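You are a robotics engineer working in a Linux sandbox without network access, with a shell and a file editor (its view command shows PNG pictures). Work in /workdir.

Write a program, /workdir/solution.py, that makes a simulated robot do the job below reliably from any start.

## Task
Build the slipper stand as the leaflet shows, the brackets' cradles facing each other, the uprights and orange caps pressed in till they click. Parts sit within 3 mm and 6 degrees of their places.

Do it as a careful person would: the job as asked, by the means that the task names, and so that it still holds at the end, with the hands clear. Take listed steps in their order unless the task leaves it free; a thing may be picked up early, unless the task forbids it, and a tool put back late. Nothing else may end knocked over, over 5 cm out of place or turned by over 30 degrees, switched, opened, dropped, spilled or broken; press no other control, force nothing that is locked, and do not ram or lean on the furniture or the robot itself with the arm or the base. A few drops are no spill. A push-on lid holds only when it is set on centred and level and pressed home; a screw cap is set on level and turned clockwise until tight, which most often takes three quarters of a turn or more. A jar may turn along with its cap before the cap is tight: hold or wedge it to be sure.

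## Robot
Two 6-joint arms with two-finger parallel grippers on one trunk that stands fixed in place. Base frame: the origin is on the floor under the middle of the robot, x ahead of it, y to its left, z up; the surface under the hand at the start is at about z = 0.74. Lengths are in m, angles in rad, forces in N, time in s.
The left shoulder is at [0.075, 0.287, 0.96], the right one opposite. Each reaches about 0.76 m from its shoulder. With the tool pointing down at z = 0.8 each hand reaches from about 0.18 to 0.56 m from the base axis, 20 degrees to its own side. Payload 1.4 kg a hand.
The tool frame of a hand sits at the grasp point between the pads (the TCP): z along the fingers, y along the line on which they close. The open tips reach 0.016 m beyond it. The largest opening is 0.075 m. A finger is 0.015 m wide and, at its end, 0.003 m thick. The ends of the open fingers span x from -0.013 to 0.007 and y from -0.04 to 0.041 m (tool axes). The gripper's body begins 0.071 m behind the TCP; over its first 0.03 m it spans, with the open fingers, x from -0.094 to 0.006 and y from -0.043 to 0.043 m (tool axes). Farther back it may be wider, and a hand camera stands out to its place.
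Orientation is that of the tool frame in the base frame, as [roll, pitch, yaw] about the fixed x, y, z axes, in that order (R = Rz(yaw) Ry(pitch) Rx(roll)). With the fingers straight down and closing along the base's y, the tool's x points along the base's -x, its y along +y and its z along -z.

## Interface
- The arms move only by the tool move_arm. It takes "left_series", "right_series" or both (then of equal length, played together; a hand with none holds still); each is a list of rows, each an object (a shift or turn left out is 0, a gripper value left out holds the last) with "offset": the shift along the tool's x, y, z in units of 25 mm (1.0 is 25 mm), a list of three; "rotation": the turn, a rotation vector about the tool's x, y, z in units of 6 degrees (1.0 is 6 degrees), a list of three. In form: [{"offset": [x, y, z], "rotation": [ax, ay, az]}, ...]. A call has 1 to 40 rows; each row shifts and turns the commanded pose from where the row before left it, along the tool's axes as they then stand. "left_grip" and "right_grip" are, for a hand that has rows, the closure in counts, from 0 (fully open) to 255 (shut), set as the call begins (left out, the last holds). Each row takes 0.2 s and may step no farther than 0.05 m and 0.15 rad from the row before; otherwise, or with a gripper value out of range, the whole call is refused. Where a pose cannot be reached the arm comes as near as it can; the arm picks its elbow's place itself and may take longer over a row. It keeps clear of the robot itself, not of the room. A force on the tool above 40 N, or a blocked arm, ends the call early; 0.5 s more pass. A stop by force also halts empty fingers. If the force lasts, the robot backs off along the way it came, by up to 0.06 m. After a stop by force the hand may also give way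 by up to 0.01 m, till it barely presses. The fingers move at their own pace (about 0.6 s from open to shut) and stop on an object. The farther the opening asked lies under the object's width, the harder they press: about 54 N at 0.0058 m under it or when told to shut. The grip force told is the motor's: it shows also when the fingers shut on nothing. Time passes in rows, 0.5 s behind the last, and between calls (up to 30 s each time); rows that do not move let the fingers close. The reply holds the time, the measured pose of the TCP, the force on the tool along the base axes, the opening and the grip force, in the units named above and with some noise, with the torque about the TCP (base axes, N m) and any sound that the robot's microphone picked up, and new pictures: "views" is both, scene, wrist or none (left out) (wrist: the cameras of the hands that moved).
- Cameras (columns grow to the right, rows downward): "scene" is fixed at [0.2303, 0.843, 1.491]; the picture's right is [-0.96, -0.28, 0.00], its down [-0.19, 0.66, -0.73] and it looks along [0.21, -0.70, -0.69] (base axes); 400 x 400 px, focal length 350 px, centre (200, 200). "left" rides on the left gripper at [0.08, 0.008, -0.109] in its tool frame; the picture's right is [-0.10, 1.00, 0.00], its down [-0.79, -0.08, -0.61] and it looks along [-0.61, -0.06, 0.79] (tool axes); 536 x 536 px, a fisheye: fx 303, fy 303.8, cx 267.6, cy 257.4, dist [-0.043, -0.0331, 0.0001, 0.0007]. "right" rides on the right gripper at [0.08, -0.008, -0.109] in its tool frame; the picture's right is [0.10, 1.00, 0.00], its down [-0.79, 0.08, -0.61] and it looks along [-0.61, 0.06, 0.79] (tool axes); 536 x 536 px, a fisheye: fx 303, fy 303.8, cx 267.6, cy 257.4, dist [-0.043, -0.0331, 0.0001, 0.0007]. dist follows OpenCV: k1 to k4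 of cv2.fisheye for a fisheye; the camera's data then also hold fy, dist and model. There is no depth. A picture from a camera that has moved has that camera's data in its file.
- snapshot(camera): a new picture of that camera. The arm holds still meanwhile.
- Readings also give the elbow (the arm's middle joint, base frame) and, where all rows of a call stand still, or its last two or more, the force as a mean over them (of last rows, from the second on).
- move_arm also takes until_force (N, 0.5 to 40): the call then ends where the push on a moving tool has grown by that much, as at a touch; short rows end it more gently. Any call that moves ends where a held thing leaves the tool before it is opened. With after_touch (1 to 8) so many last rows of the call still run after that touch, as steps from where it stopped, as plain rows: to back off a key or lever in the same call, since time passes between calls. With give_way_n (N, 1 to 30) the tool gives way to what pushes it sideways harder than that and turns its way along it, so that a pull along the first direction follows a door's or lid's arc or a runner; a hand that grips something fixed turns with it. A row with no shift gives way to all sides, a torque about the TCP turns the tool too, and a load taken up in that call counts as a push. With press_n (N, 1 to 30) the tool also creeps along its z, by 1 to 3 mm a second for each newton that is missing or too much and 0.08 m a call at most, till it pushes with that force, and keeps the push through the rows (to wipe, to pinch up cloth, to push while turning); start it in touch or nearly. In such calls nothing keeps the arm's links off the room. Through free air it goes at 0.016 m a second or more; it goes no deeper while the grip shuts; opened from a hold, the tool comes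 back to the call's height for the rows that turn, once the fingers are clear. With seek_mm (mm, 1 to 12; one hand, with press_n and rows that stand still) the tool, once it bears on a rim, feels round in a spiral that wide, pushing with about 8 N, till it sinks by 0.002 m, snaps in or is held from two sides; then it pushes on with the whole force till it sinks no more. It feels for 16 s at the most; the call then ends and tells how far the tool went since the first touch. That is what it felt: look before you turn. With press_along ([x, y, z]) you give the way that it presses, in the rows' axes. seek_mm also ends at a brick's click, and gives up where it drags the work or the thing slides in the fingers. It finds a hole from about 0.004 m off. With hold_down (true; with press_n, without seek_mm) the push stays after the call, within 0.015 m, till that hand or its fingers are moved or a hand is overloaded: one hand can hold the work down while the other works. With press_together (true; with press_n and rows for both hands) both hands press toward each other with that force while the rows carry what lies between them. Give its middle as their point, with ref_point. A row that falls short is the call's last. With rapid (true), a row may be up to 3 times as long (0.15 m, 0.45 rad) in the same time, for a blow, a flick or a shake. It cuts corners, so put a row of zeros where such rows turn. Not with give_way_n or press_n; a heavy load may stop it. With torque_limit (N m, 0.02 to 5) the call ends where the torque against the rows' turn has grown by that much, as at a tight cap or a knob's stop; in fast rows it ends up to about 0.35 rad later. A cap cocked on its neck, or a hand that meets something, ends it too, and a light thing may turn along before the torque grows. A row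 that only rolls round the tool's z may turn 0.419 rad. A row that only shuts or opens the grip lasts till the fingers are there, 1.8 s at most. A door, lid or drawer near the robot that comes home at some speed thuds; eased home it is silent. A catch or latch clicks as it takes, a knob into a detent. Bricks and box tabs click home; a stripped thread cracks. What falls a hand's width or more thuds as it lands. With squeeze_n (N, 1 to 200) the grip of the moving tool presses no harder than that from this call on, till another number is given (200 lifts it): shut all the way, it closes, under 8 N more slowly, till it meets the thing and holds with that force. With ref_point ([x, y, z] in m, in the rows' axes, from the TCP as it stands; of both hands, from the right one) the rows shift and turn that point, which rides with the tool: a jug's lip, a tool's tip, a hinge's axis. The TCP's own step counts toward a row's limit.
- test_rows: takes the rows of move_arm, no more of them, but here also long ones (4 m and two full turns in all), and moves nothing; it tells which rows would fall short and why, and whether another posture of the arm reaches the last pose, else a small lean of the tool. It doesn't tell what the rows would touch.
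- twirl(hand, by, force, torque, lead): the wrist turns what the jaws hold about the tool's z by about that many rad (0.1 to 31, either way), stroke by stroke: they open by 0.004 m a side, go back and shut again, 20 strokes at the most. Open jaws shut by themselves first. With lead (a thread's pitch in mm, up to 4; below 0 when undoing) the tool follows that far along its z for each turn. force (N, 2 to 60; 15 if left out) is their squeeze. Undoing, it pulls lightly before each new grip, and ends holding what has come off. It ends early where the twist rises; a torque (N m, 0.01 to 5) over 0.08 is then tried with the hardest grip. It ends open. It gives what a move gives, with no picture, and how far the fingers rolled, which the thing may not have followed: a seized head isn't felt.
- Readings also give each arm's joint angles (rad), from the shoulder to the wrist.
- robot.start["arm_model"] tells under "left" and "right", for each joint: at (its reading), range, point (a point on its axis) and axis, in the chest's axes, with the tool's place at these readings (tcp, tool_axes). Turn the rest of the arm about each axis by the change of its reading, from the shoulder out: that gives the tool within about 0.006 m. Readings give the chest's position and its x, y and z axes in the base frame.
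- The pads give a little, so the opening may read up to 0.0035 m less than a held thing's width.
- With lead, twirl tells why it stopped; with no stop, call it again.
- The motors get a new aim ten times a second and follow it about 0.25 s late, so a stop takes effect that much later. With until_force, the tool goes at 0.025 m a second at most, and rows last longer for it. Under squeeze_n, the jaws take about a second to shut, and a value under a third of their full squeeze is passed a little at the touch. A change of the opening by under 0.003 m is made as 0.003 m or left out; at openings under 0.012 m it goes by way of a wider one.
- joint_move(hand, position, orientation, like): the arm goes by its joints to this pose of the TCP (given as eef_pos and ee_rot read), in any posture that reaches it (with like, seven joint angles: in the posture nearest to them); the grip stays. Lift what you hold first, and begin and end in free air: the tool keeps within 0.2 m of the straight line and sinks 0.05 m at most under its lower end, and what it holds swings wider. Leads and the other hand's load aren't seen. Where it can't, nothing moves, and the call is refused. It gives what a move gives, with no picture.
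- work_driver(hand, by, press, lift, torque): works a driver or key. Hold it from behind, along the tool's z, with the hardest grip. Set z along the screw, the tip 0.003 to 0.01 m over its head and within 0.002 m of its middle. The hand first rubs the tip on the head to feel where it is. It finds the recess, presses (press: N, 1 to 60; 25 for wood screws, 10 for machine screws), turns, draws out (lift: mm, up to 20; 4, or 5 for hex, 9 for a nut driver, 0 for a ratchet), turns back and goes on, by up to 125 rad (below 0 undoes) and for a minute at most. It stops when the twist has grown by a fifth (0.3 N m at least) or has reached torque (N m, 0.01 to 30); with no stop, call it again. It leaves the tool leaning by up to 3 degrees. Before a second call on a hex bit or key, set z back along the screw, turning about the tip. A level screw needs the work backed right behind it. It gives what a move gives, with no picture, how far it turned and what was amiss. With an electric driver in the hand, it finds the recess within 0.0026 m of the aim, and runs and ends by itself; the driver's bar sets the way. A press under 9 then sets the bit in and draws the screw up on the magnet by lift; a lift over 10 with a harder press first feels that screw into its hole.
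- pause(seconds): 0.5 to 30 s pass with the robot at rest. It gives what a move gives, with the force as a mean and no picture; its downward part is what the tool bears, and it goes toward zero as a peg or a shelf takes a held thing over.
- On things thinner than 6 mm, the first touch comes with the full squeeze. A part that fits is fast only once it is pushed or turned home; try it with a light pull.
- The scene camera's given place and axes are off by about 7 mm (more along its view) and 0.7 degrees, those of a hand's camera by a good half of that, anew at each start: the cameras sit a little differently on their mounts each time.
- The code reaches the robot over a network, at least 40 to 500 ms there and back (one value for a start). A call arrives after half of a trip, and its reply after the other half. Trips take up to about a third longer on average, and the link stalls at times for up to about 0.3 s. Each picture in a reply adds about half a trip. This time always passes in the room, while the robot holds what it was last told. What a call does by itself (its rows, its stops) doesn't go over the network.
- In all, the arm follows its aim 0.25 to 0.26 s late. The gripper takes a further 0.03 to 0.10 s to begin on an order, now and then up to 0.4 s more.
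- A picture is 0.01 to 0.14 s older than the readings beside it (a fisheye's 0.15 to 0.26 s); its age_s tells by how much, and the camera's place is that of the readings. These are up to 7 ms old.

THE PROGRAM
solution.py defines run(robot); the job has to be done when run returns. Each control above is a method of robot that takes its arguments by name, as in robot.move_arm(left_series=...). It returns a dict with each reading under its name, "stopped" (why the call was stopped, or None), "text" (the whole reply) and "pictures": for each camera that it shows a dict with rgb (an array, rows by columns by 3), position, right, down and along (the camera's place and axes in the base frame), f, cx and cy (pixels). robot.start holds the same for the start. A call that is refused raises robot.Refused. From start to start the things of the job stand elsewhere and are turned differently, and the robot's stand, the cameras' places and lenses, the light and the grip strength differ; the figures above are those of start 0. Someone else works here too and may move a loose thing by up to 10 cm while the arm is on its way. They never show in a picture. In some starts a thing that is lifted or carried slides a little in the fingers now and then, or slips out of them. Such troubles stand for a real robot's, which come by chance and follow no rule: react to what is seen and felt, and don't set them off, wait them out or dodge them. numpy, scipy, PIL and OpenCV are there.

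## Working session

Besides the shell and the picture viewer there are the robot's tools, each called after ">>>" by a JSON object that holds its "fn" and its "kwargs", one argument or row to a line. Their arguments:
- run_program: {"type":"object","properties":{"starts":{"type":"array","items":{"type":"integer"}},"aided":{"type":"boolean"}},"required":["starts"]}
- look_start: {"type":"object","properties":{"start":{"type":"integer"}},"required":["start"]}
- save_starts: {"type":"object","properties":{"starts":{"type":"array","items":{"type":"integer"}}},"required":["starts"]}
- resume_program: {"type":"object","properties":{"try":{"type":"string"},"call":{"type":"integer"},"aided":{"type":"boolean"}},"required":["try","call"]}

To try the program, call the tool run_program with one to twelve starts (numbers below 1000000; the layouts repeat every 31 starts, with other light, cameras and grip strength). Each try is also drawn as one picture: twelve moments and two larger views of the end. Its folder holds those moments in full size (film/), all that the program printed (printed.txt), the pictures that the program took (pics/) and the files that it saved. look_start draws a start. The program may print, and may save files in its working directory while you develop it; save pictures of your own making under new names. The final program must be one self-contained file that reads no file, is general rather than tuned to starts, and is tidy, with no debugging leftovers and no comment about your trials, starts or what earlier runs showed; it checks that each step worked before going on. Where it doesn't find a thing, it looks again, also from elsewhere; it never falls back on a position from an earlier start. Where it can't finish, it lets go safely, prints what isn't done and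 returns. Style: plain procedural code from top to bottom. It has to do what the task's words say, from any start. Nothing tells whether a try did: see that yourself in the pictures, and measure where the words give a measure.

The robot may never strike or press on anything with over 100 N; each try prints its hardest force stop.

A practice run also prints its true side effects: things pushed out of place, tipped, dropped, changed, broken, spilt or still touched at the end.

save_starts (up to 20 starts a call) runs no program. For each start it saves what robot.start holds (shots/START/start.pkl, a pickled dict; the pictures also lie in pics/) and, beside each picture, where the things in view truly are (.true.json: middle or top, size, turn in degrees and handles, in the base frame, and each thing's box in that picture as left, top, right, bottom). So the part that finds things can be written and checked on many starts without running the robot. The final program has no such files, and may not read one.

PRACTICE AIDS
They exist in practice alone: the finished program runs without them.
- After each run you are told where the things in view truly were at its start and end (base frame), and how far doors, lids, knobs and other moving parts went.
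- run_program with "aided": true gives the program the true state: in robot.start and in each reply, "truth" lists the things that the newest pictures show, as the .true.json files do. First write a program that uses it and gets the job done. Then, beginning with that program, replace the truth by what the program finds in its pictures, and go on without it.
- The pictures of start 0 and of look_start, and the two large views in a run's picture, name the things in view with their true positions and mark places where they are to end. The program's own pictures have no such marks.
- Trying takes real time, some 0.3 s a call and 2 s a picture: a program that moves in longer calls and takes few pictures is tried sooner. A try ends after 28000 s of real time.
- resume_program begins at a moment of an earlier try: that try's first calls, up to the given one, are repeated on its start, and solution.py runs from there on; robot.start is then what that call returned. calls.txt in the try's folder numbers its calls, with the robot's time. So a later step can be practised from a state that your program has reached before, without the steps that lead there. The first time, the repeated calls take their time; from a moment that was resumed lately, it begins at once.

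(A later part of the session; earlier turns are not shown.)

View /workdir/v/s0.png

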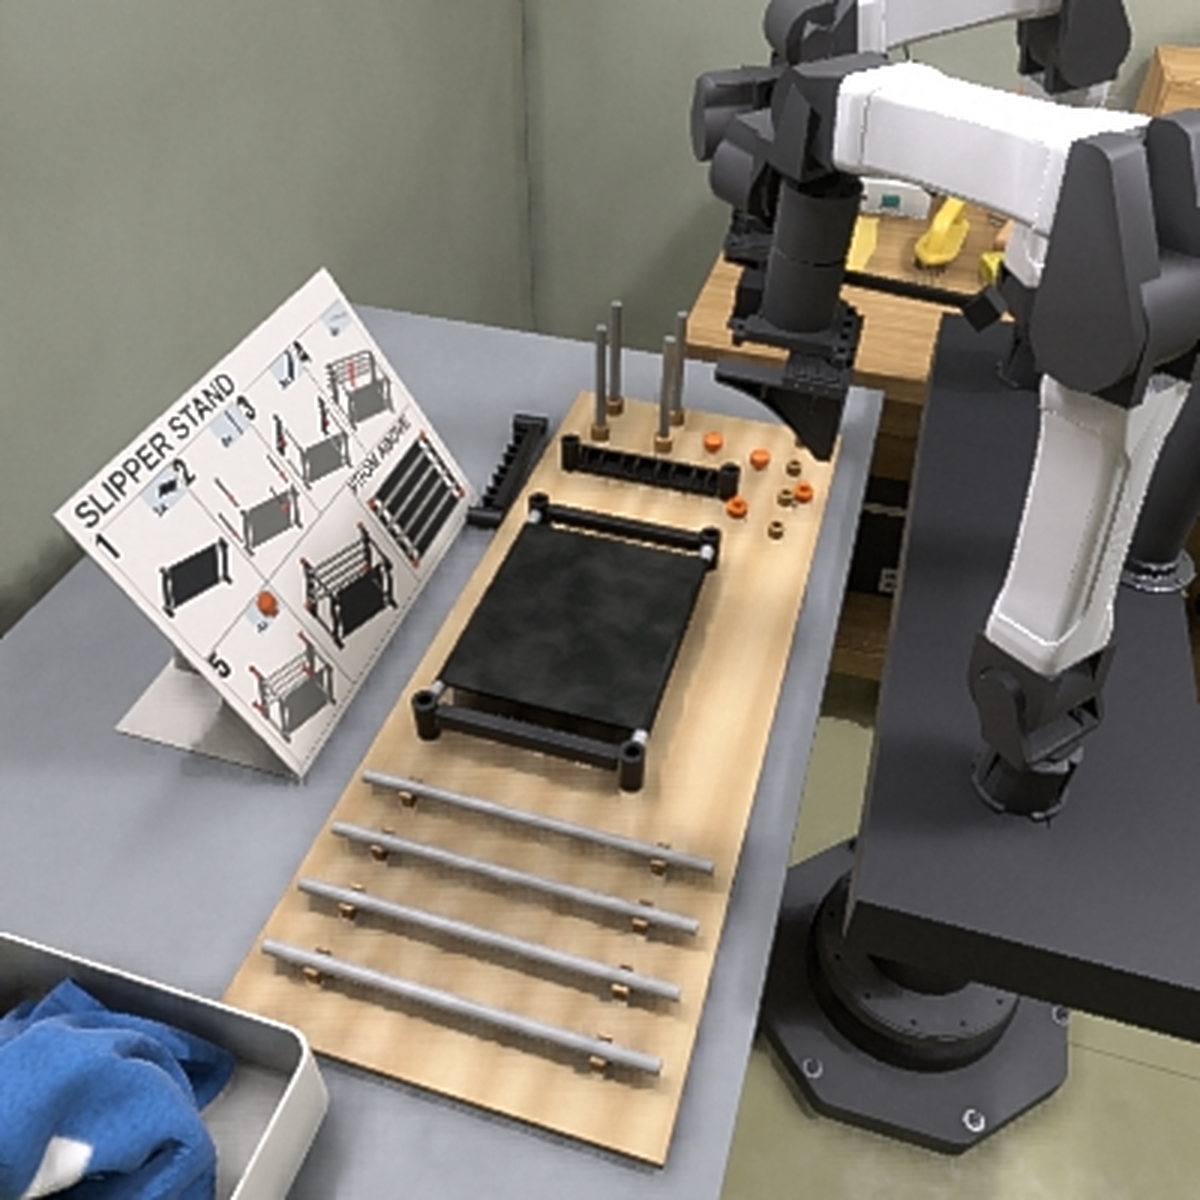

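View /workdir/v/right0.png

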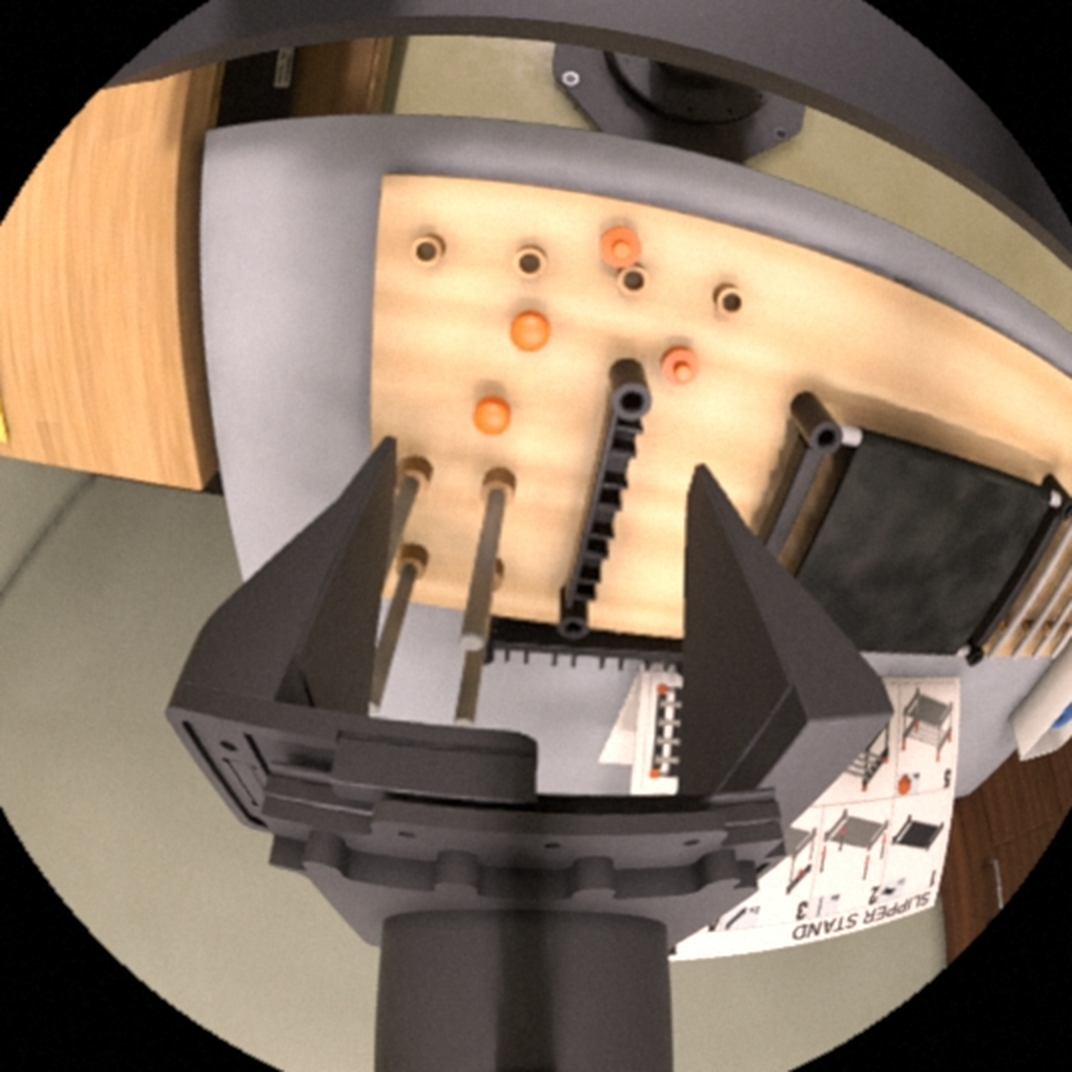

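View /workdir/v/left0.png

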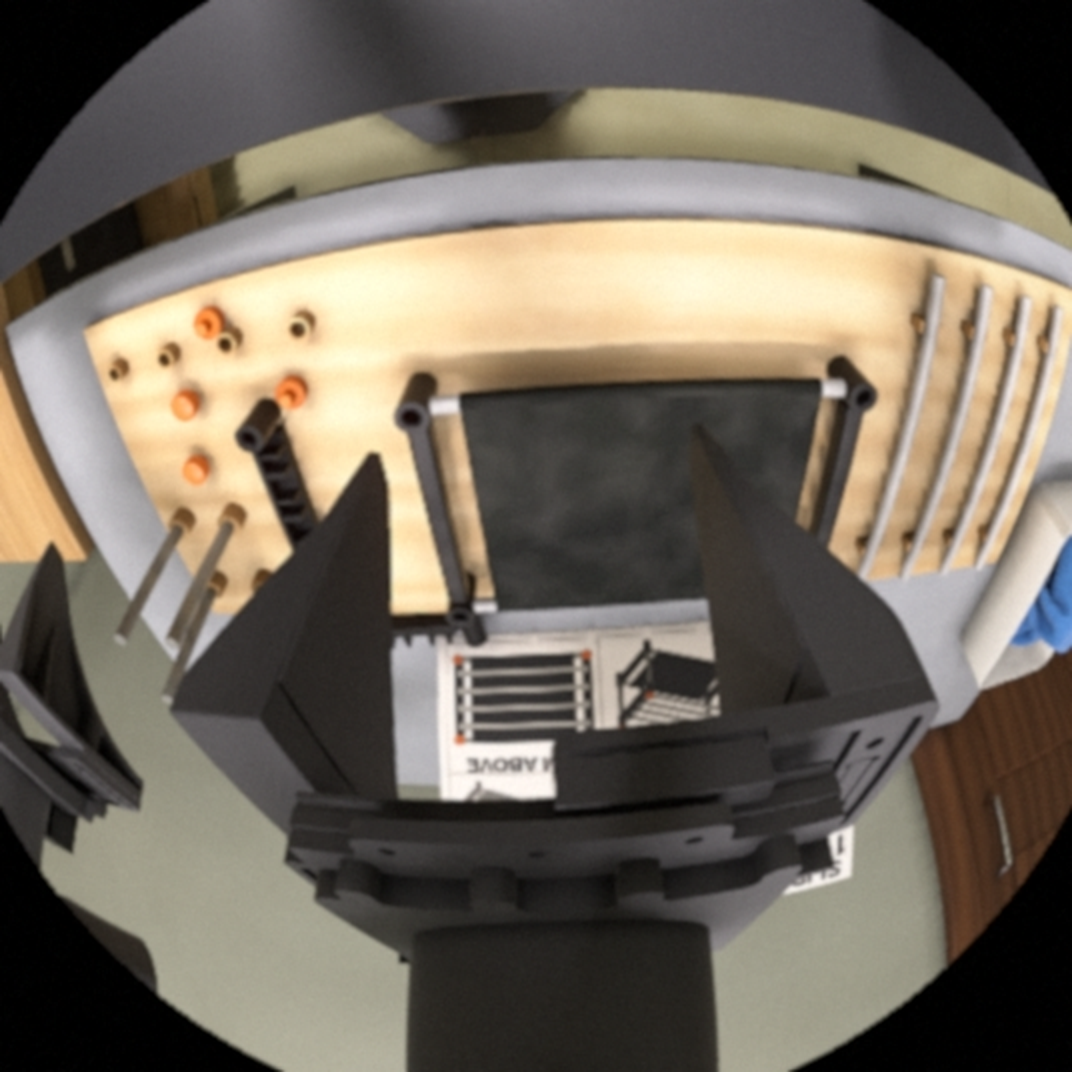

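```bash
cd /workdir; python3 -c "
import json,pickle
for s in range(31):
    th={}
    T=[]
    for c in ('scene','left','right'):
        for t in json.load(open(f'shots/{s}/pics/000_{c}.true.json'))['things']:
            k=(t['name'],tuple(t['centre']))
            if k not in th: th[k]=t
    print('== start',s)
    by={}
    for (n,c),t in th.items(): by.setdefault(n,[]).append(t)
    for n,ts in sorted(by.items()):
        print('  ',n, ts[0]['size'], ' '.join('(%.3f %.3f %.3f y%d t%d)'%(*t['centre'],t['yaw'],t['tilt']) for t in ts))
" > layouts.txt; head -130 layouts.txt
```

```text
== start 0
   corner cap [0.024, 0.024, 0.024] (0.396 -0.195 0.764 y113 t0) (0.343 -0.085 0.764 y58 t180) (0.336 -0.179 0.764 y24 t0) (0.277 -0.136 0.764 y-152 t180)
   shelf rod [0.306, 0.012, 0.012] (0.420 0.381 0.768 y0 t8) (0.420 0.436 0.768 y0 t8) (0.420 0.491 0.768 y0 t8) (0.420 0.546 0.768 y0 t8)
   side bracket [0.025, 0.214, 0.04] (0.618 -0.089 0.752 y5 t90) (0.455 -0.114 0.772 y90 t0)
   slipper stand board [0.88, 0.34, 0.03] (0.420 0.160 0.755 y-90 t0)
   slipper stand bottom [0.324, 0.213, 0.046] (0.450 0.160 0.775 y-90 t0)
   upright tube [0.013, 0.013, 0.15] (0.455 -0.185 0.827 y-90 t0) (0.455 -0.245 0.827 y-90 t0) (0.535 -0.185 0.827 y-90 t0) (0.535 -0.245 0.827 y-90 t0)
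== start 1
   corner cap [0.024, 0.024, 0.024] (0.317 -0.186 0.764 y38 t0) (0.404 -0.314 0.764 y-165 t0) (0.332 -0.363 0.764 y177 t0) (0.316 -0.293 0.764 y69 t0)
   shelf rod [0.306, 0.012, 0.012] (0.420 0.281 0.768 y0 t8) (0.420 0.336 0.768 y0 t8) (0.420 0.391 0.768 y0 t8) (0.420 0.446 0.768 y0 t8)
   side bracket [0.025, 0.214, 0.04] (0.455 -0.155 0.772 y-90 t0) (0.455 -0.214 0.772 y90 t0)
   slipper stand board [0.88, 0.34, 0.03] (0.420 0.060 0.755 y-90 t0)
   slipper stand bottom [0.324, 0.213, 0.046] (0.450 0.060 0.775 y-90 t0)
   upright tube [0.013, 0.013, 0.15] (0.455 -0.285 0.827 y-90 t0) (0.455 -0.345 0.827 y-90 t0) (0.535 -0.285 0.827 y-90 t0) (0.535 -0.345 0.827 y-90 t0)
== start 2
   corner cap [0.024, 0.024, 0.024] (0.343 -0.121 0.764 y-32 t0) (0.383 -0.208 0.764 y-115 t0) (0.398 -0.285 0.764 y45 t0) (0.328 -0.262 0.764 y35 t0)
   shelf rod [0.306, 0.012, 0.012] (0.420 0.331 0.768 y0 t8) (0.420 0.386 0.768 y0 t8) (0.420 0.441 0.768 y0 t8) (0.420 0.496 0.768 y0 t8)
   side bracket [0.025, 0.214, 0.04] (0.238 -0.239 0.768 y8 t14) (0.455 -0.164 0.772 y90 t0)
   slipper stand board [0.88, 0.34, 0.03] (0.420 0.110 0.755 y-90 t0)
   slipper stand bottom [0.324, 0.213, 0.046] (0.450 0.110 0.775 y-90 t0)
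   upright tube [0.013, 0.013, 0.15] (0.455 -0.235 0.827 y-90 t0) (0.455 -0.295 0.827 y-90 t0) (0.535 -0.235 0.827 y-90 t0) (0.535 -0.295 0.827 y-90 t0)
== start 3
   corner cap [0.024, 0.024, 0.024] (0.452 -0.205 0.764 y76 t0) (0.402 -0.147 0.764 y57 t0) (0.444 -0.310 0.764 y150 t0) (0.354 -0.319 0.764 y76 t0)
   shelf rod [0.306, 0.012, 0.012] (0.470 0.331 0.768 y0 t8) (0.470 0.386 0.768 y0 t8) (0.470 0.441 0.768 y0 t8) (0.470 0.496 0.768 y0 t8)
   side bracket [0.025, 0.214, 0.04] (0.505 -0.106 0.772 y-90 t0) (0.586 -0.165 0.770 y92 t1)
   slipper stand board [0.88, 0.34, 0.03] (0.470 0.110 0.755 y-90 t0)
   slipper stand bottom [0.324, 0.213, 0.046] (0.500 0.110 0.775 y-90 t0)
   upright tube [0.013, 0.013, 0.15] (0.505 -0.235 0.827 y-90 t0) (0.505 -0.295 0.827 y-90 t0) (0.585 -0.235 0.827 y-90 t0) (0.585 -0.295 0.827 y-90 t0)
== start 4
   corner cap [0.024, 0.024, 0.024] (0.450 -0.358 0.764 y178 t0) (0.495 -0.432 0.764 y139 t0) (0.409 -0.348 0.764 y91 t0) (0.438 -0.458 0.764 y28 t0)
   shelf rod [0.306, 0.012, 0.012] (0.520 0.181 0.768 y0 t8) (0.520 0.236 0.768 y0 t8) (0.520 0.291 0.768 y0 t8) (0.520 0.346 0.768 y0 t8)
   side bracket [0.025, 0.214, 0.04] (0.555 -0.256 0.772 y-90 t0) (0.555 -0.314 0.772 y90 t0)
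   upright tube [0.013, 0.013, 0.15] (0.555 -0.385 0.827 y-90 t0) (0.555 -0.445 0.827 y-90 t0) (0.635 -0.385 0.827 y-90 t0) (0.635 -0.445 0.827 y-90 t0)
== start 5
   corner cap [0.024, 0.024, 0.024] (0.517 -0.409 0.764 y-64 t0) (0.474 -0.406 0.764 y105 t0) (0.416 -0.416 0.764 y90 t0) (0.493 -0.316 0.764 y-8 t0)
   shelf rod [0.306, 0.012, 0.012] (0.520 0.231 0.768 y0 t8) (0.520 0.286 0.768 y0 t8) (0.520 0.341 0.768 y0 t8) (0.520 0.396 0.768 y0 t8)
   side bracket [0.025, 0.214, 0.04] (0.555 -0.206 0.772 y-90 t0) (0.555 -0.264 0.772 y90 t0)
   slipper stand bottom [0.324, 0.213, 0.046] (0.550 0.010 0.775 y-90 t0)
   upright tube [0.013, 0.013, 0.15] (0.555 -0.335 0.827 y-90 t0) (0.555 -0.395 0.827 y-90 t0) (0.635 -0.335 0.827 y-90 t0) (0.635 -0.395 0.827 y-90 t0)
== start 6
   corner cap [0.024, 0.024, 0.024] (0.370 -0.299 0.764 y-3 t0) (0.370 -0.200 0.764 y77 t0) (0.296 -0.264 0.764 y40 t0) (0.533 -0.233 0.764 y87 t0)
   shelf rod [0.306, 0.012, 0.012] (0.420 0.281 0.768 y0 t8) (0.420 0.336 0.768 y0 t8) (0.420 0.391 0.768 y0 t8) (0.420 0.446 0.768 y0 t8)
   side bracket [0.025, 0.214, 0.04] (0.455 -0.156 0.772 y-90 t0) (0.422 -0.369 0.769 y-1 t2)
   slipper stand board [0.88, 0.34, 0.03] (0.420 0.060 0.755 y-90 t0)
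   slipper stand bottom [0.324, 0.213, 0.046] (0.450 0.060 0.775 y-90 t0)
   upright tube [0.013, 0.013, 0.15] (0.455 -0.285 0.827 y-90 t0) (0.455 -0.345 0.827 y-90 t0) (0.535 -0.285 0.827 y-90 t0) (0.535 -0.345 0.827 y-90 t0)
== start 7
   corner cap [0.024, 0.024, 0.024] (0.298 -0.301 0.764 y91 t0) (0.411 -0.341 0.764 y-3 t0) (0.340 -0.295 0.764 y-132 t0) (0.359 -0.412 0.764 y-95 t0)
   shelf rod [0.306, 0.012, 0.012] (0.420 0.231 0.768 y0 t8) (0.420 0.286 0.768 y0 t8) (0.420 0.341 0.768 y0 t8) (0.420 0.396 0.768 y0 t8)
   side bracket [0.025, 0.214, 0.04] (0.455 -0.206 0.772 y-90 t0) (0.521 -0.273 0.770 y-93 t1)
   slipper stand board [0.88, 0.34, 0.03] (0.420 0.010 0.755 y-90 t0)
   slipper stand bottom [0.324, 0.213, 0.046] (0.450 0.010 0.775 y-90 t0)
   upright tube [0.013, 0.013, 0.15] (0.455 -0.335 0.827 y-90 t0) (0.455 -0.395 0.827 y-90 t0) (0.535 -0.335 0.827 y-90 t0) (0.535 -0.395 0.827 y-90 t0)
== start 8
   corner cap [0.024, 0.024, 0.024] (0.310 -0.224 0.764 y-127 t0) (0.357 -0.223 0.764 y-47 t0) (0.326 -0.309 0.764 y1 t0) (0.260 -0.264 0.764 y-15 t93)
   shelf rod [0.306, 0.012, 0.012] (0.370 0.331 0.768 y0 t8) (0.370 0.386 0.768 y0 t8) (0.370 0.441 0.768 y0 t8) (0.370 0.496 0.768 y0 t8)
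   side bracket [0.025, 0.214, 0.04] (0.405 -0.105 0.772 y-90 t0) (0.405 -0.164 0.772 y90 t0)
   slipper stand board [0.88, 0.34, 0.03] (0.370 0.110 0.755 y-90 t0)
   slipper stand bottom [0.324, 0.213, 0.046] (0.400 0.110 0.775 y-90 t0)
   upright tube [0.013, 0.013, 0.15] (0.405 -0.235 0.827 y-90 t0) (0.405 -0.295 0.827 y-90 t0) (0.485 -0.235 0.827 y-90 t0) (0.485 -0.295 0.827 y-90 t0)
== start 9
   corner cap [0.024, 0.024, 0.024] (0.320 -0.220 0.764 y146 t0) (0.339 -0.321 0.764 y102 t0) (0.446 -0.202 0.764 y92 t0) (0.232 -0.143 0.764 y21 t93)
   shelf rod [0.306, 0.012, 0.012] (0.370 0.331 0.768 y0 t8) (0.370 0.386 0.768 y0 t8) (0.370 0.441 0.768 y0 t8) (0.370 0.496 0.768 y0 t8)
   side bracket [0.025, 0.214, 0.04] (0.405 -0.106 0.772 y-90 t0) (0.405 -0.164 0.772 y90 t0)
   slipper stand board [0.88, 0.34, 0.03] (0.370 0.110 0.755 y-90 t0)
   slipper stand bottom [0.324, 0.213, 0.046] (0.400 0.110 0.775 y-90 t0)
   upright tube [0.013, 0.013, 0.15] (0.405 -0.235 0.827 y-90 t0) (0.405 -0.295 0.827 y-90 t0) (0.485 -0.235 0.827 y-90 t0) (0.485 -0.295 0.827 y-90 t0)
== start 10
   corner cap [0.024, 0.024, 0.024] (0.415 -0.204 0.764 y123 t0) (0.337 -0.251 0.764 y-30 t0) (0.362 -0.183 0.764 y156 t0) (0.410 -0.257 0.764 y-3 t0)
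   shelf rod [0.306, 0.012, 0.012] (0.420 0.381 0.768 y0 t8) (0.420 0.436 0.768 y0 t8) (0.420 0.491 0.768 y0 t8) (0.420 0.546 0.768 y0 t8)
   side bracket [0.025, 0.214, 0.04] (0.455 -0.056 0.772 y-90 t0) (0.455 -0.114 0.772 y90 t0)
   slipper stand bottom [0.324, 0.213, 0.046] (0.450 0.160 0.775 y-90 t0)
   stiff brush [0.163, 0.063, 0.084] (0.171 -0.798 0.802 y79 t0)
   upright tube [0.013, 0.013, 0.15] (0.455 -0.185 0.827 y-90 t0) (0.455 -0.245 0.827 y-90 t0) (0.535 -0.185 0.827 y-90 t0) (0.535 -0.245 0.827 y-90 t0)
== start 11
   corner cap [0.024, 0.024, 0.024] (0.356 -0.166 0.764 y125 t0) (0.345 -0.125 0.768 y-90 t0) (0.457 -0.251 0.764 y-98 t0) (0.381 -0.241 0.764 y-176 t0)
   shelf rod [0.306, 0.012, 0.012] (0.470 0.381 0.768 y0 t8) (0.470 0.436 0.768 y0 t8) (0.470 0.491 0.768 y0 t8) (0.470 0.546 0.768 y0 t8)
   side bracket [0.025, 0.214, 0.04] (0.505 -0.055 0.772 y-90 t0) (0.505 -0.114 0.772 y90 t0)
   slipper stand board [0.88, 0.34, 0.03] (0.470 0.160 0.755 y-90 t0)
   slipper stand bottom [0.324, 0.213, 0.046] (0.500 0.160 0.775 y-90 t0)
   upright tube [0.013, 0.013, 0.15] (0.505 -0.185 0.827 y-90 t0) (0.505 -0.245 0.827 y-90 t0) (0.585 -0.185 0.827 y-90 t0) (0.585 -0.245 0.827 y-90 t0)
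== start 12
   corner cap [0.024, 0.024, 0.024] (0.478 -0.212 0.764 y62 t0) (0.344 -0.366 0.764 y-33 t0) (0.542 -0.255 0.764 y103 t0) (0.583 -0.211 0.764 y145 t0)
   shelf rod [0.306, 0.012, 0.012] (0.470 0.281 0.768 y0 t8) (0.470 0.336 0.768 y0 t8) (0.470 0.391 0.768 y0 t8) (0.470 0.446 0.768 y0 t8)
   side bracket [0.025, 0.214, 0.04] (0.305 -0.229 0.770 y-13 t10) (0.410 -0.314 0.770 y-7 t1)
   slipper stand board [0.88, 0.34, 0.03] (0.470 0.060 0.755 y-90 t0)
   slipper stand bottom [0.324, 0.213, 0.046] (0.500 0.060 0.775 y-90 t0)
   upright tube [0.013, 0.013, 0.15] (0.505 -0.285 0.827 y-90 t0) (0.505 -0.345 0.827 y-90 t0) (0.585 -0.285 0.827 y-90 t0) (0.585 -0.345 0.827 y-90 t0)
== start 13
   corner cap [0.024, 0.024, 0.024] (0.415 -0.234 0.764 y64 t0) (0.473 -0.358 0.764 y134 t0) (0.413 -0.429 0.764 y165 t0) (0.458 -0.415 0.764 y116 t0)
   shelf rod [0.306, 0.012, 0.012] (0.520 0.231 0.768 y0 t8) (0.520 0.286 0.768 y0 t8) (0.520 0.341 0.768 y0 t8) (0.520 0.396 0.768 y0 t8)
   side bracket [0.025, 0.214, 0.04] (0.555 -0.206 0.772 y-90 t0) (0.555 -0.264 0.772 y90 t0)
   upright tube [0.013, 0.013, 0.15] (0.555 -0.335 0.827 y-90 t0) (0.555 -0.395 0.827 y-90 t0) (0.635 -0.335 0.827 y-90 t0) (0.635 -0.395 0.827 y-90 t0)
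== start 14
   corner cap [0.024, 0.024, 0.024] (0.458 -0.375 0.764 y164 t0) (0.457 -0.320 0.764 y29 t0) (0.405 -0.362 0.764 y-11 t93) (0.453 -0.506 0.751 y-82 t55)
   shelf rod [0.306, 0.012, 0.012] (0.520 0.231 0.768 y0 t8) (0.520 0.286 0.768 y0 t8) (0.520 0.341 0.768 y0 t8) (0.520 0.396 0.768 y0 t8)
   side bracket [0.025, 0.214, 0.04] (0.555 -0.206 0.772 y-90 t0) (0.631 -0.268 0.770 y104 t1)
   upright tube [0.013, 0.013, 0.15] (0.555 -0.335 0.827 y-90 t0) (0.555 -0.395 0.827 y-90 t0) (0.635 -0.335 0.827 y-90 t0) (0.635 -0.395 0.827 y-90 t0)
== start 15
   corner cap [0.024, 0.024, 0.024] (0.321 -0.360 0.764 y79 t0) (0.245 -0.275 0.768 y-90 t0) (0.256 -0.362 0.764 y-79 t0) (0.332 -0.407 0.764 y106 t0)
   shelf rod [0.306, 0.012, 0.012] (0.370 0.231 0.768 y0 t8) (0.370 0.286 0.768 y0 t8) (0.370 0.341 0.768 y0 t8) (0.370 0.396 0.768 y0 t8)
   side bracket [0.025, 0.214, 0.04] (0.475 -0.466 0.752 y-87 t90) (0.405 -0.264 0.772 y90 t0)
   slipper stand board [0.88, 0.34, 0.03] (0.370 0.010 0.755 y-90 t0)
   slipper stand bottom [0.324, 0.213, 0.046] (0.400 0.010 0.775 y-90 t0)
   upright tube [0.013, 0.013, 0.15] (0.405 -0.335 0.827 y-90 t0) (0.405 -0.395 0.827 y-90 t0) (0.485 -0.335 0.827 y-90 t0) (0.485 -0.395 0.827 y-90 t0)
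== start 16
   corner cap [0.024, 0.024, 0.024] (0.286 -0.145 0.764 y141 t0) (0.419 -0.285 0.764 y-112 t0) (0.411 -0.230 0.764 y162 t0) (0.341 -0.296 0.764 y-126 t0)
   shelf rod [0.306, 0.012, 0.012] (0.420 0.331 0.768 y0 t8) (0.420 0.386 0.768 y0 t8) (0.420 0.441 0.768 y0 t8) (0.420 0.496 0.768 y0 t8)
   side bracket [0.025, 0.214, 0.04] (0.455 -0.106 0.772 y-90 t0) (0.455 -0.164 0.772 y90 t0)
   slipper stand board [0.88, 0.34, 0.03] (0.420 0.110 0.755 y-90 t0)
   slipper stand bottom [0.324, 0.213, 0.046] (0.450 0.110 0.775 y-90 t0)
   upright tube [0.013, 0.013, 0.15] (0.455 -0.235 0.827 y-90 t0) (0.455 -0.295 0.827 y-90 t0) (0.535 -0.235 0.827 y-90 t0) (0.535 -0.295 0.827 y-90 t0)
== start 17
   corner cap [0.024, 0.024, 0.024] (0.352 -0.320 0.764 y64 t0) (0.319 -0.405 0.764 y32 t0) (0.285 -0.343 0.764 y169 t0) (0.446 -0.339 0.764 y87 t0)
   shelf rod [0.306, 0.012, 0.012] (0.370 0.231 0.768 y0 t8) (0.370 0.286 0.768 y0 t8) (0.370 0.341 0.768 y0 t8) (0.370 0.396 0.768 y0 t8)
   side bracket [0.025, 0.214, 0.04] (0.405 -0.205 0.772 y-90 t0) (0.495 -0.245 0.770 y89 t1)
   slipper stand board [0.88, 0.34, 0.03] (0.370 0.010 0.755 y-90 t0)
   slipper stand bottom [0.324, 0.213, 0.046] (0.400 0.010 0.775 y-90 t0)
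   upright tube [0.013, 0.013, 0.15] (0.405 -0.335 0.827 y-90 t0) (0.405 -0.395 0.827 y-90 t0) (0.485 -0.335 0.827 y-90 t0) (0.485 -0.395 0.827 y-90 t0)
== start 18
   corner cap [0.024, 0.024, 0.024] (0.395 -0.215 0.768 y-90 t0) (0.377 -0.302 0.764 y149 t93) (0.479 -0.334 0.764 y-103 t0) (0.488 -0.417 0.764 y158 t0)
   shelf rod [0.306, 0.012, 0.012] (0.520 0.231 0.768 y0 t8) (0.520 0.286 0.768 y0 t8) (0.520 0.341 0.768 y0 t8) (0.520 0.396 0.768 y0 t8)
   side bracket [0.025, 0.214, 0.04] (0.555 -0.206 0.772 y-90 t0) (0.555 -0.264 0.772 y90 t0)
   upright tube [0.013, 0.013, 0.15] (0.555 -0.335 0.827 y-90 t0) (0.555 -0.395 0.827 y-90 t0) (0.635 -0.335 0.827 y-90 t0) (0.635 -0.395 0.827 y-90 t0)
== start 19
   corner cap [0.024, 0.024, 0.024] (0.266 -0.224 0.764 y-155 t0) (0.349 -0.260 0.764 y-37 t0) (0.350 -0.349 0.764 y83 t0) (0.280 -0.328 0.764 y-90 t0)
   shelf rod [0.306, 0.012, 0.012] (0.370 0.281 0.768 y0 t8) (0.370 0.336 0.768 y0 t8) (0.370 0.391 0.768 y0 t8) (0.370 0.446 0.768 y0 t8)
   side bracket [0.025, 0.214, 0.04] (0.405 -0.156 0.772 y-90 t0) (0.405 -0.214 0.772 y90 t0)
   slipper stand board [0.88, 0.34, 0.03] (0.370 0.060 0.755 y-90 t0)
   slipper stand bottom [0.324, 0.213, 0.046] (0.400 0.060 0.775 y-90 t0)
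```

```bash
cd /workdir; python3 -c "
from PIL import Image
for k,rng in enumerate((range(0,16),range(16,31))):
  M=Image.new('RGB',(1600,1600))
  for i,s in enumerate(rng):
    M.paste(Image.open(f'shots/{s}/pics/000_scene.png'),((i%4)*400,(i//4)*400))
  M.save(f'v/m{k}.png')
"
```

```text
(no output)
```

View /workdir/v/m0.png

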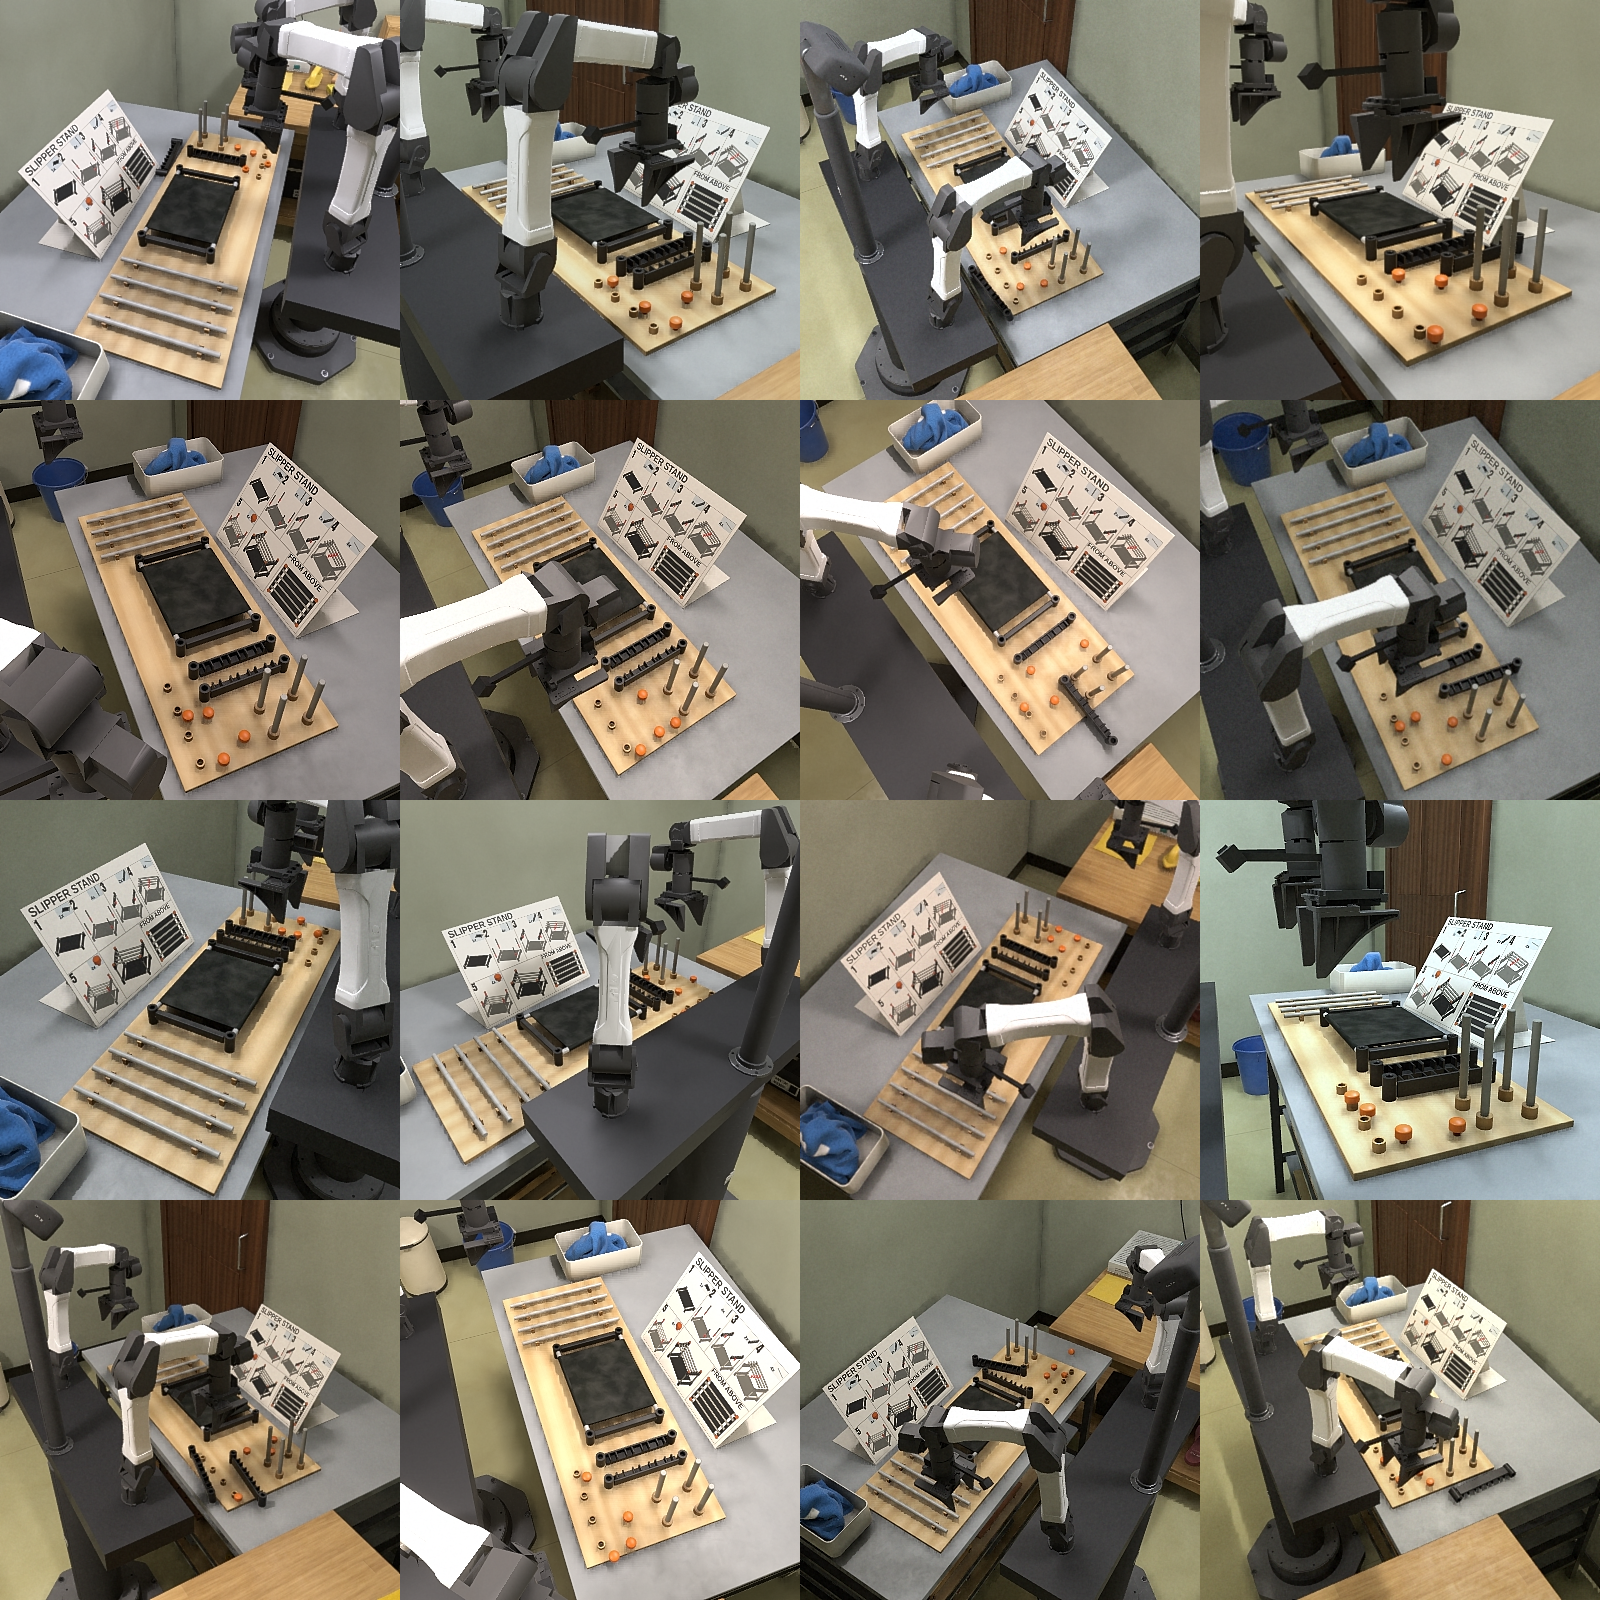

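```bash
cd /workdir; grep -v "rod\|tube\|board" layouts.txt | sed -n '72,200p' | sed 's/\[[^]]*\]//'; grep -v "corner\|rod\|tube\|board\|bracket\|bottom\|==" layouts.txt
```

```text
   corner cap  (0.395 -0.215 0.768 y-90 t0) (0.377 -0.302 0.764 y149 t93) (0.479 -0.334 0.764 y-103 t0) (0.488 -0.417 0.764 y158 t0)
   side bracket  (0.555 -0.206 0.772 y-90 t0) (0.555 -0.264 0.772 y90 t0)
== start 19
   corner cap  (0.266 -0.224 0.764 y-155 t0) (0.349 -0.260 0.764 y-37 t0) (0.350 -0.349 0.764 y83 t0) (0.280 -0.328 0.764 y-90 t0)
   side bracket  (0.405 -0.156 0.772 y-90 t0) (0.405 -0.214 0.772 y90 t0)
   slipper stand bottom  (0.400 0.060 0.775 y-90 t0)
== start 20
   corner cap  (0.369 -0.264 0.764 y75 t0) (0.385 -0.362 0.764 y-113 t0) (0.444 -0.372 0.764 y-110 t0) (0.377 -0.421 0.764 y-6 t0)
   side bracket  (0.505 -0.256 0.772 y-90 t0) (0.505 -0.314 0.772 y90 t0)
   slipper stand bottom  (0.500 -0.040 0.775 y-90 t0)
== start 21
   corner cap  (0.387 -0.332 0.764 y-88 t0) (0.490 -0.267 0.764 y38 t0) (0.359 -0.371 0.764 y-81 t0) (0.489 -0.319 0.764 y74 t0)
   side bracket  (0.455 -0.156 0.772 y-90 t0) (0.455 -0.214 0.772 y90 t0)
   slipper stand bottom  (0.450 0.060 0.775 y-90 t0)
== start 22
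   corner cap  (0.419 -0.235 0.764 y115 t0) (0.469 -0.399 0.764 y102 t0) (0.475 -0.332 0.764 y-5 t0) (0.373 -0.384 0.764 y-124 t180)
   side bracket  (0.555 -0.206 0.772 y-90 t0) (0.555 -0.264 0.772 y90 t0)
== start 23
   corner cap  (0.391 -0.422 0.764 y130 t0) (0.428 -0.338 0.764 y-7 t0) (0.547 -0.374 0.764 y-174 t0) (0.446 -0.381 0.764 y45 t0)
   side bracket  (0.535 -0.196 0.772 y-94 t0) (0.505 -0.264 0.772 y90 t0)
== start 24
   corner cap  (0.393 -0.226 0.764 y1 t0) (0.445 -0.208 0.764 y-154 t0) (0.452 -0.307 0.764 y-23 t0) (0.341 -0.196 0.764 y-155 t0)
   side bracket  (0.505 -0.106 0.772 y-90 t0) (0.505 -0.164 0.772 y90 t0)
   slipper stand bottom  (0.500 0.110 0.775 y-90 t0)
== start 25
   corner cap  (0.312 -0.291 0.764 y-118 t0) (0.249 -0.142 0.764 y64 t0) (0.343 -0.213 0.764 y-5 t0) (0.299 -0.235 0.764 y-170 t0)
   side bracket  (0.388 -0.092 0.772 y91 t0) (0.405 -0.164 0.772 y90 t0)
   slipper stand bottom  (0.400 0.110 0.775 y-90 t0)
== start 26
   corner cap  (0.533 -0.242 0.764 y93 t0) (0.541 -0.301 0.764 y-47 t0) (0.380 -0.212 0.764 y71 t0) (0.506 -0.455 0.751 y-164 t55)
   side bracket  (0.505 -0.156 0.772 y-90 t0) (0.443 -0.311 0.770 y178 t1)
   slipper stand bottom  (0.500 0.060 0.775 y-90 t0)
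== start 27
   corner cap  (0.262 -0.077 0.764 y166 t0) (0.343 -0.269 0.764 y-70 t0) (0.324 -0.191 0.764 y-134 t0) (0.267 -0.272 0.764 y-71 t0)
   side bracket  (0.405 -0.056 0.772 y-90 t0) (0.405 -0.114 0.772 y90 t0)
   slipper stand bottom  (0.400 0.160 0.775 y-90 t0)
== start 28
   corner cap  (0.395 -0.215 0.768 y-90 t0) (0.467 -0.418 0.764 y23 t0) (0.520 -0.421 0.764 y84 t0) (0.509 -0.307 0.764 y-29 t0)
   side bracket  (0.555 -0.206 0.772 y-90 t0) (0.555 -0.264 0.772 y90 t0)
== start 29
   corner cap  (0.353 -0.178 0.764 y-24 t0) (0.295 -0.125 0.768 y-90 t0) (0.383 -0.233 0.764 y141 t0) (0.487 -0.244 0.764 y179 t0)
   side bracket  (0.455 -0.056 0.772 y-90 t0) (0.455 -0.114 0.772 y90 t0)
   slipper stand bottom  (0.450 0.160 0.775 y-90 t0)
   stiff brush  (0.171 -0.798 0.802 y79 t0)
== start 30
   corner cap  (0.358 -0.422 0.764 y47 t93) (0.345 -0.325 0.768 y-90 t0) (0.417 -0.335 0.764 y60 t0) (0.440 -0.387 0.764 y-112 t0)
   side bracket  (0.505 -0.255 0.772 y-90 t0) (0.581 -0.313 0.770 y85 t1)
   slipper stand bottom  (0.500 -0.040 0.775 y-90 t0)
   stiff brush [0.163, 0.063, 0.084] (0.171 -0.798 0.802 y79 t0)
   stiff brush [0.163, 0.063, 0.084] (0.171 -0.798 0.802 y79 t0)
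```

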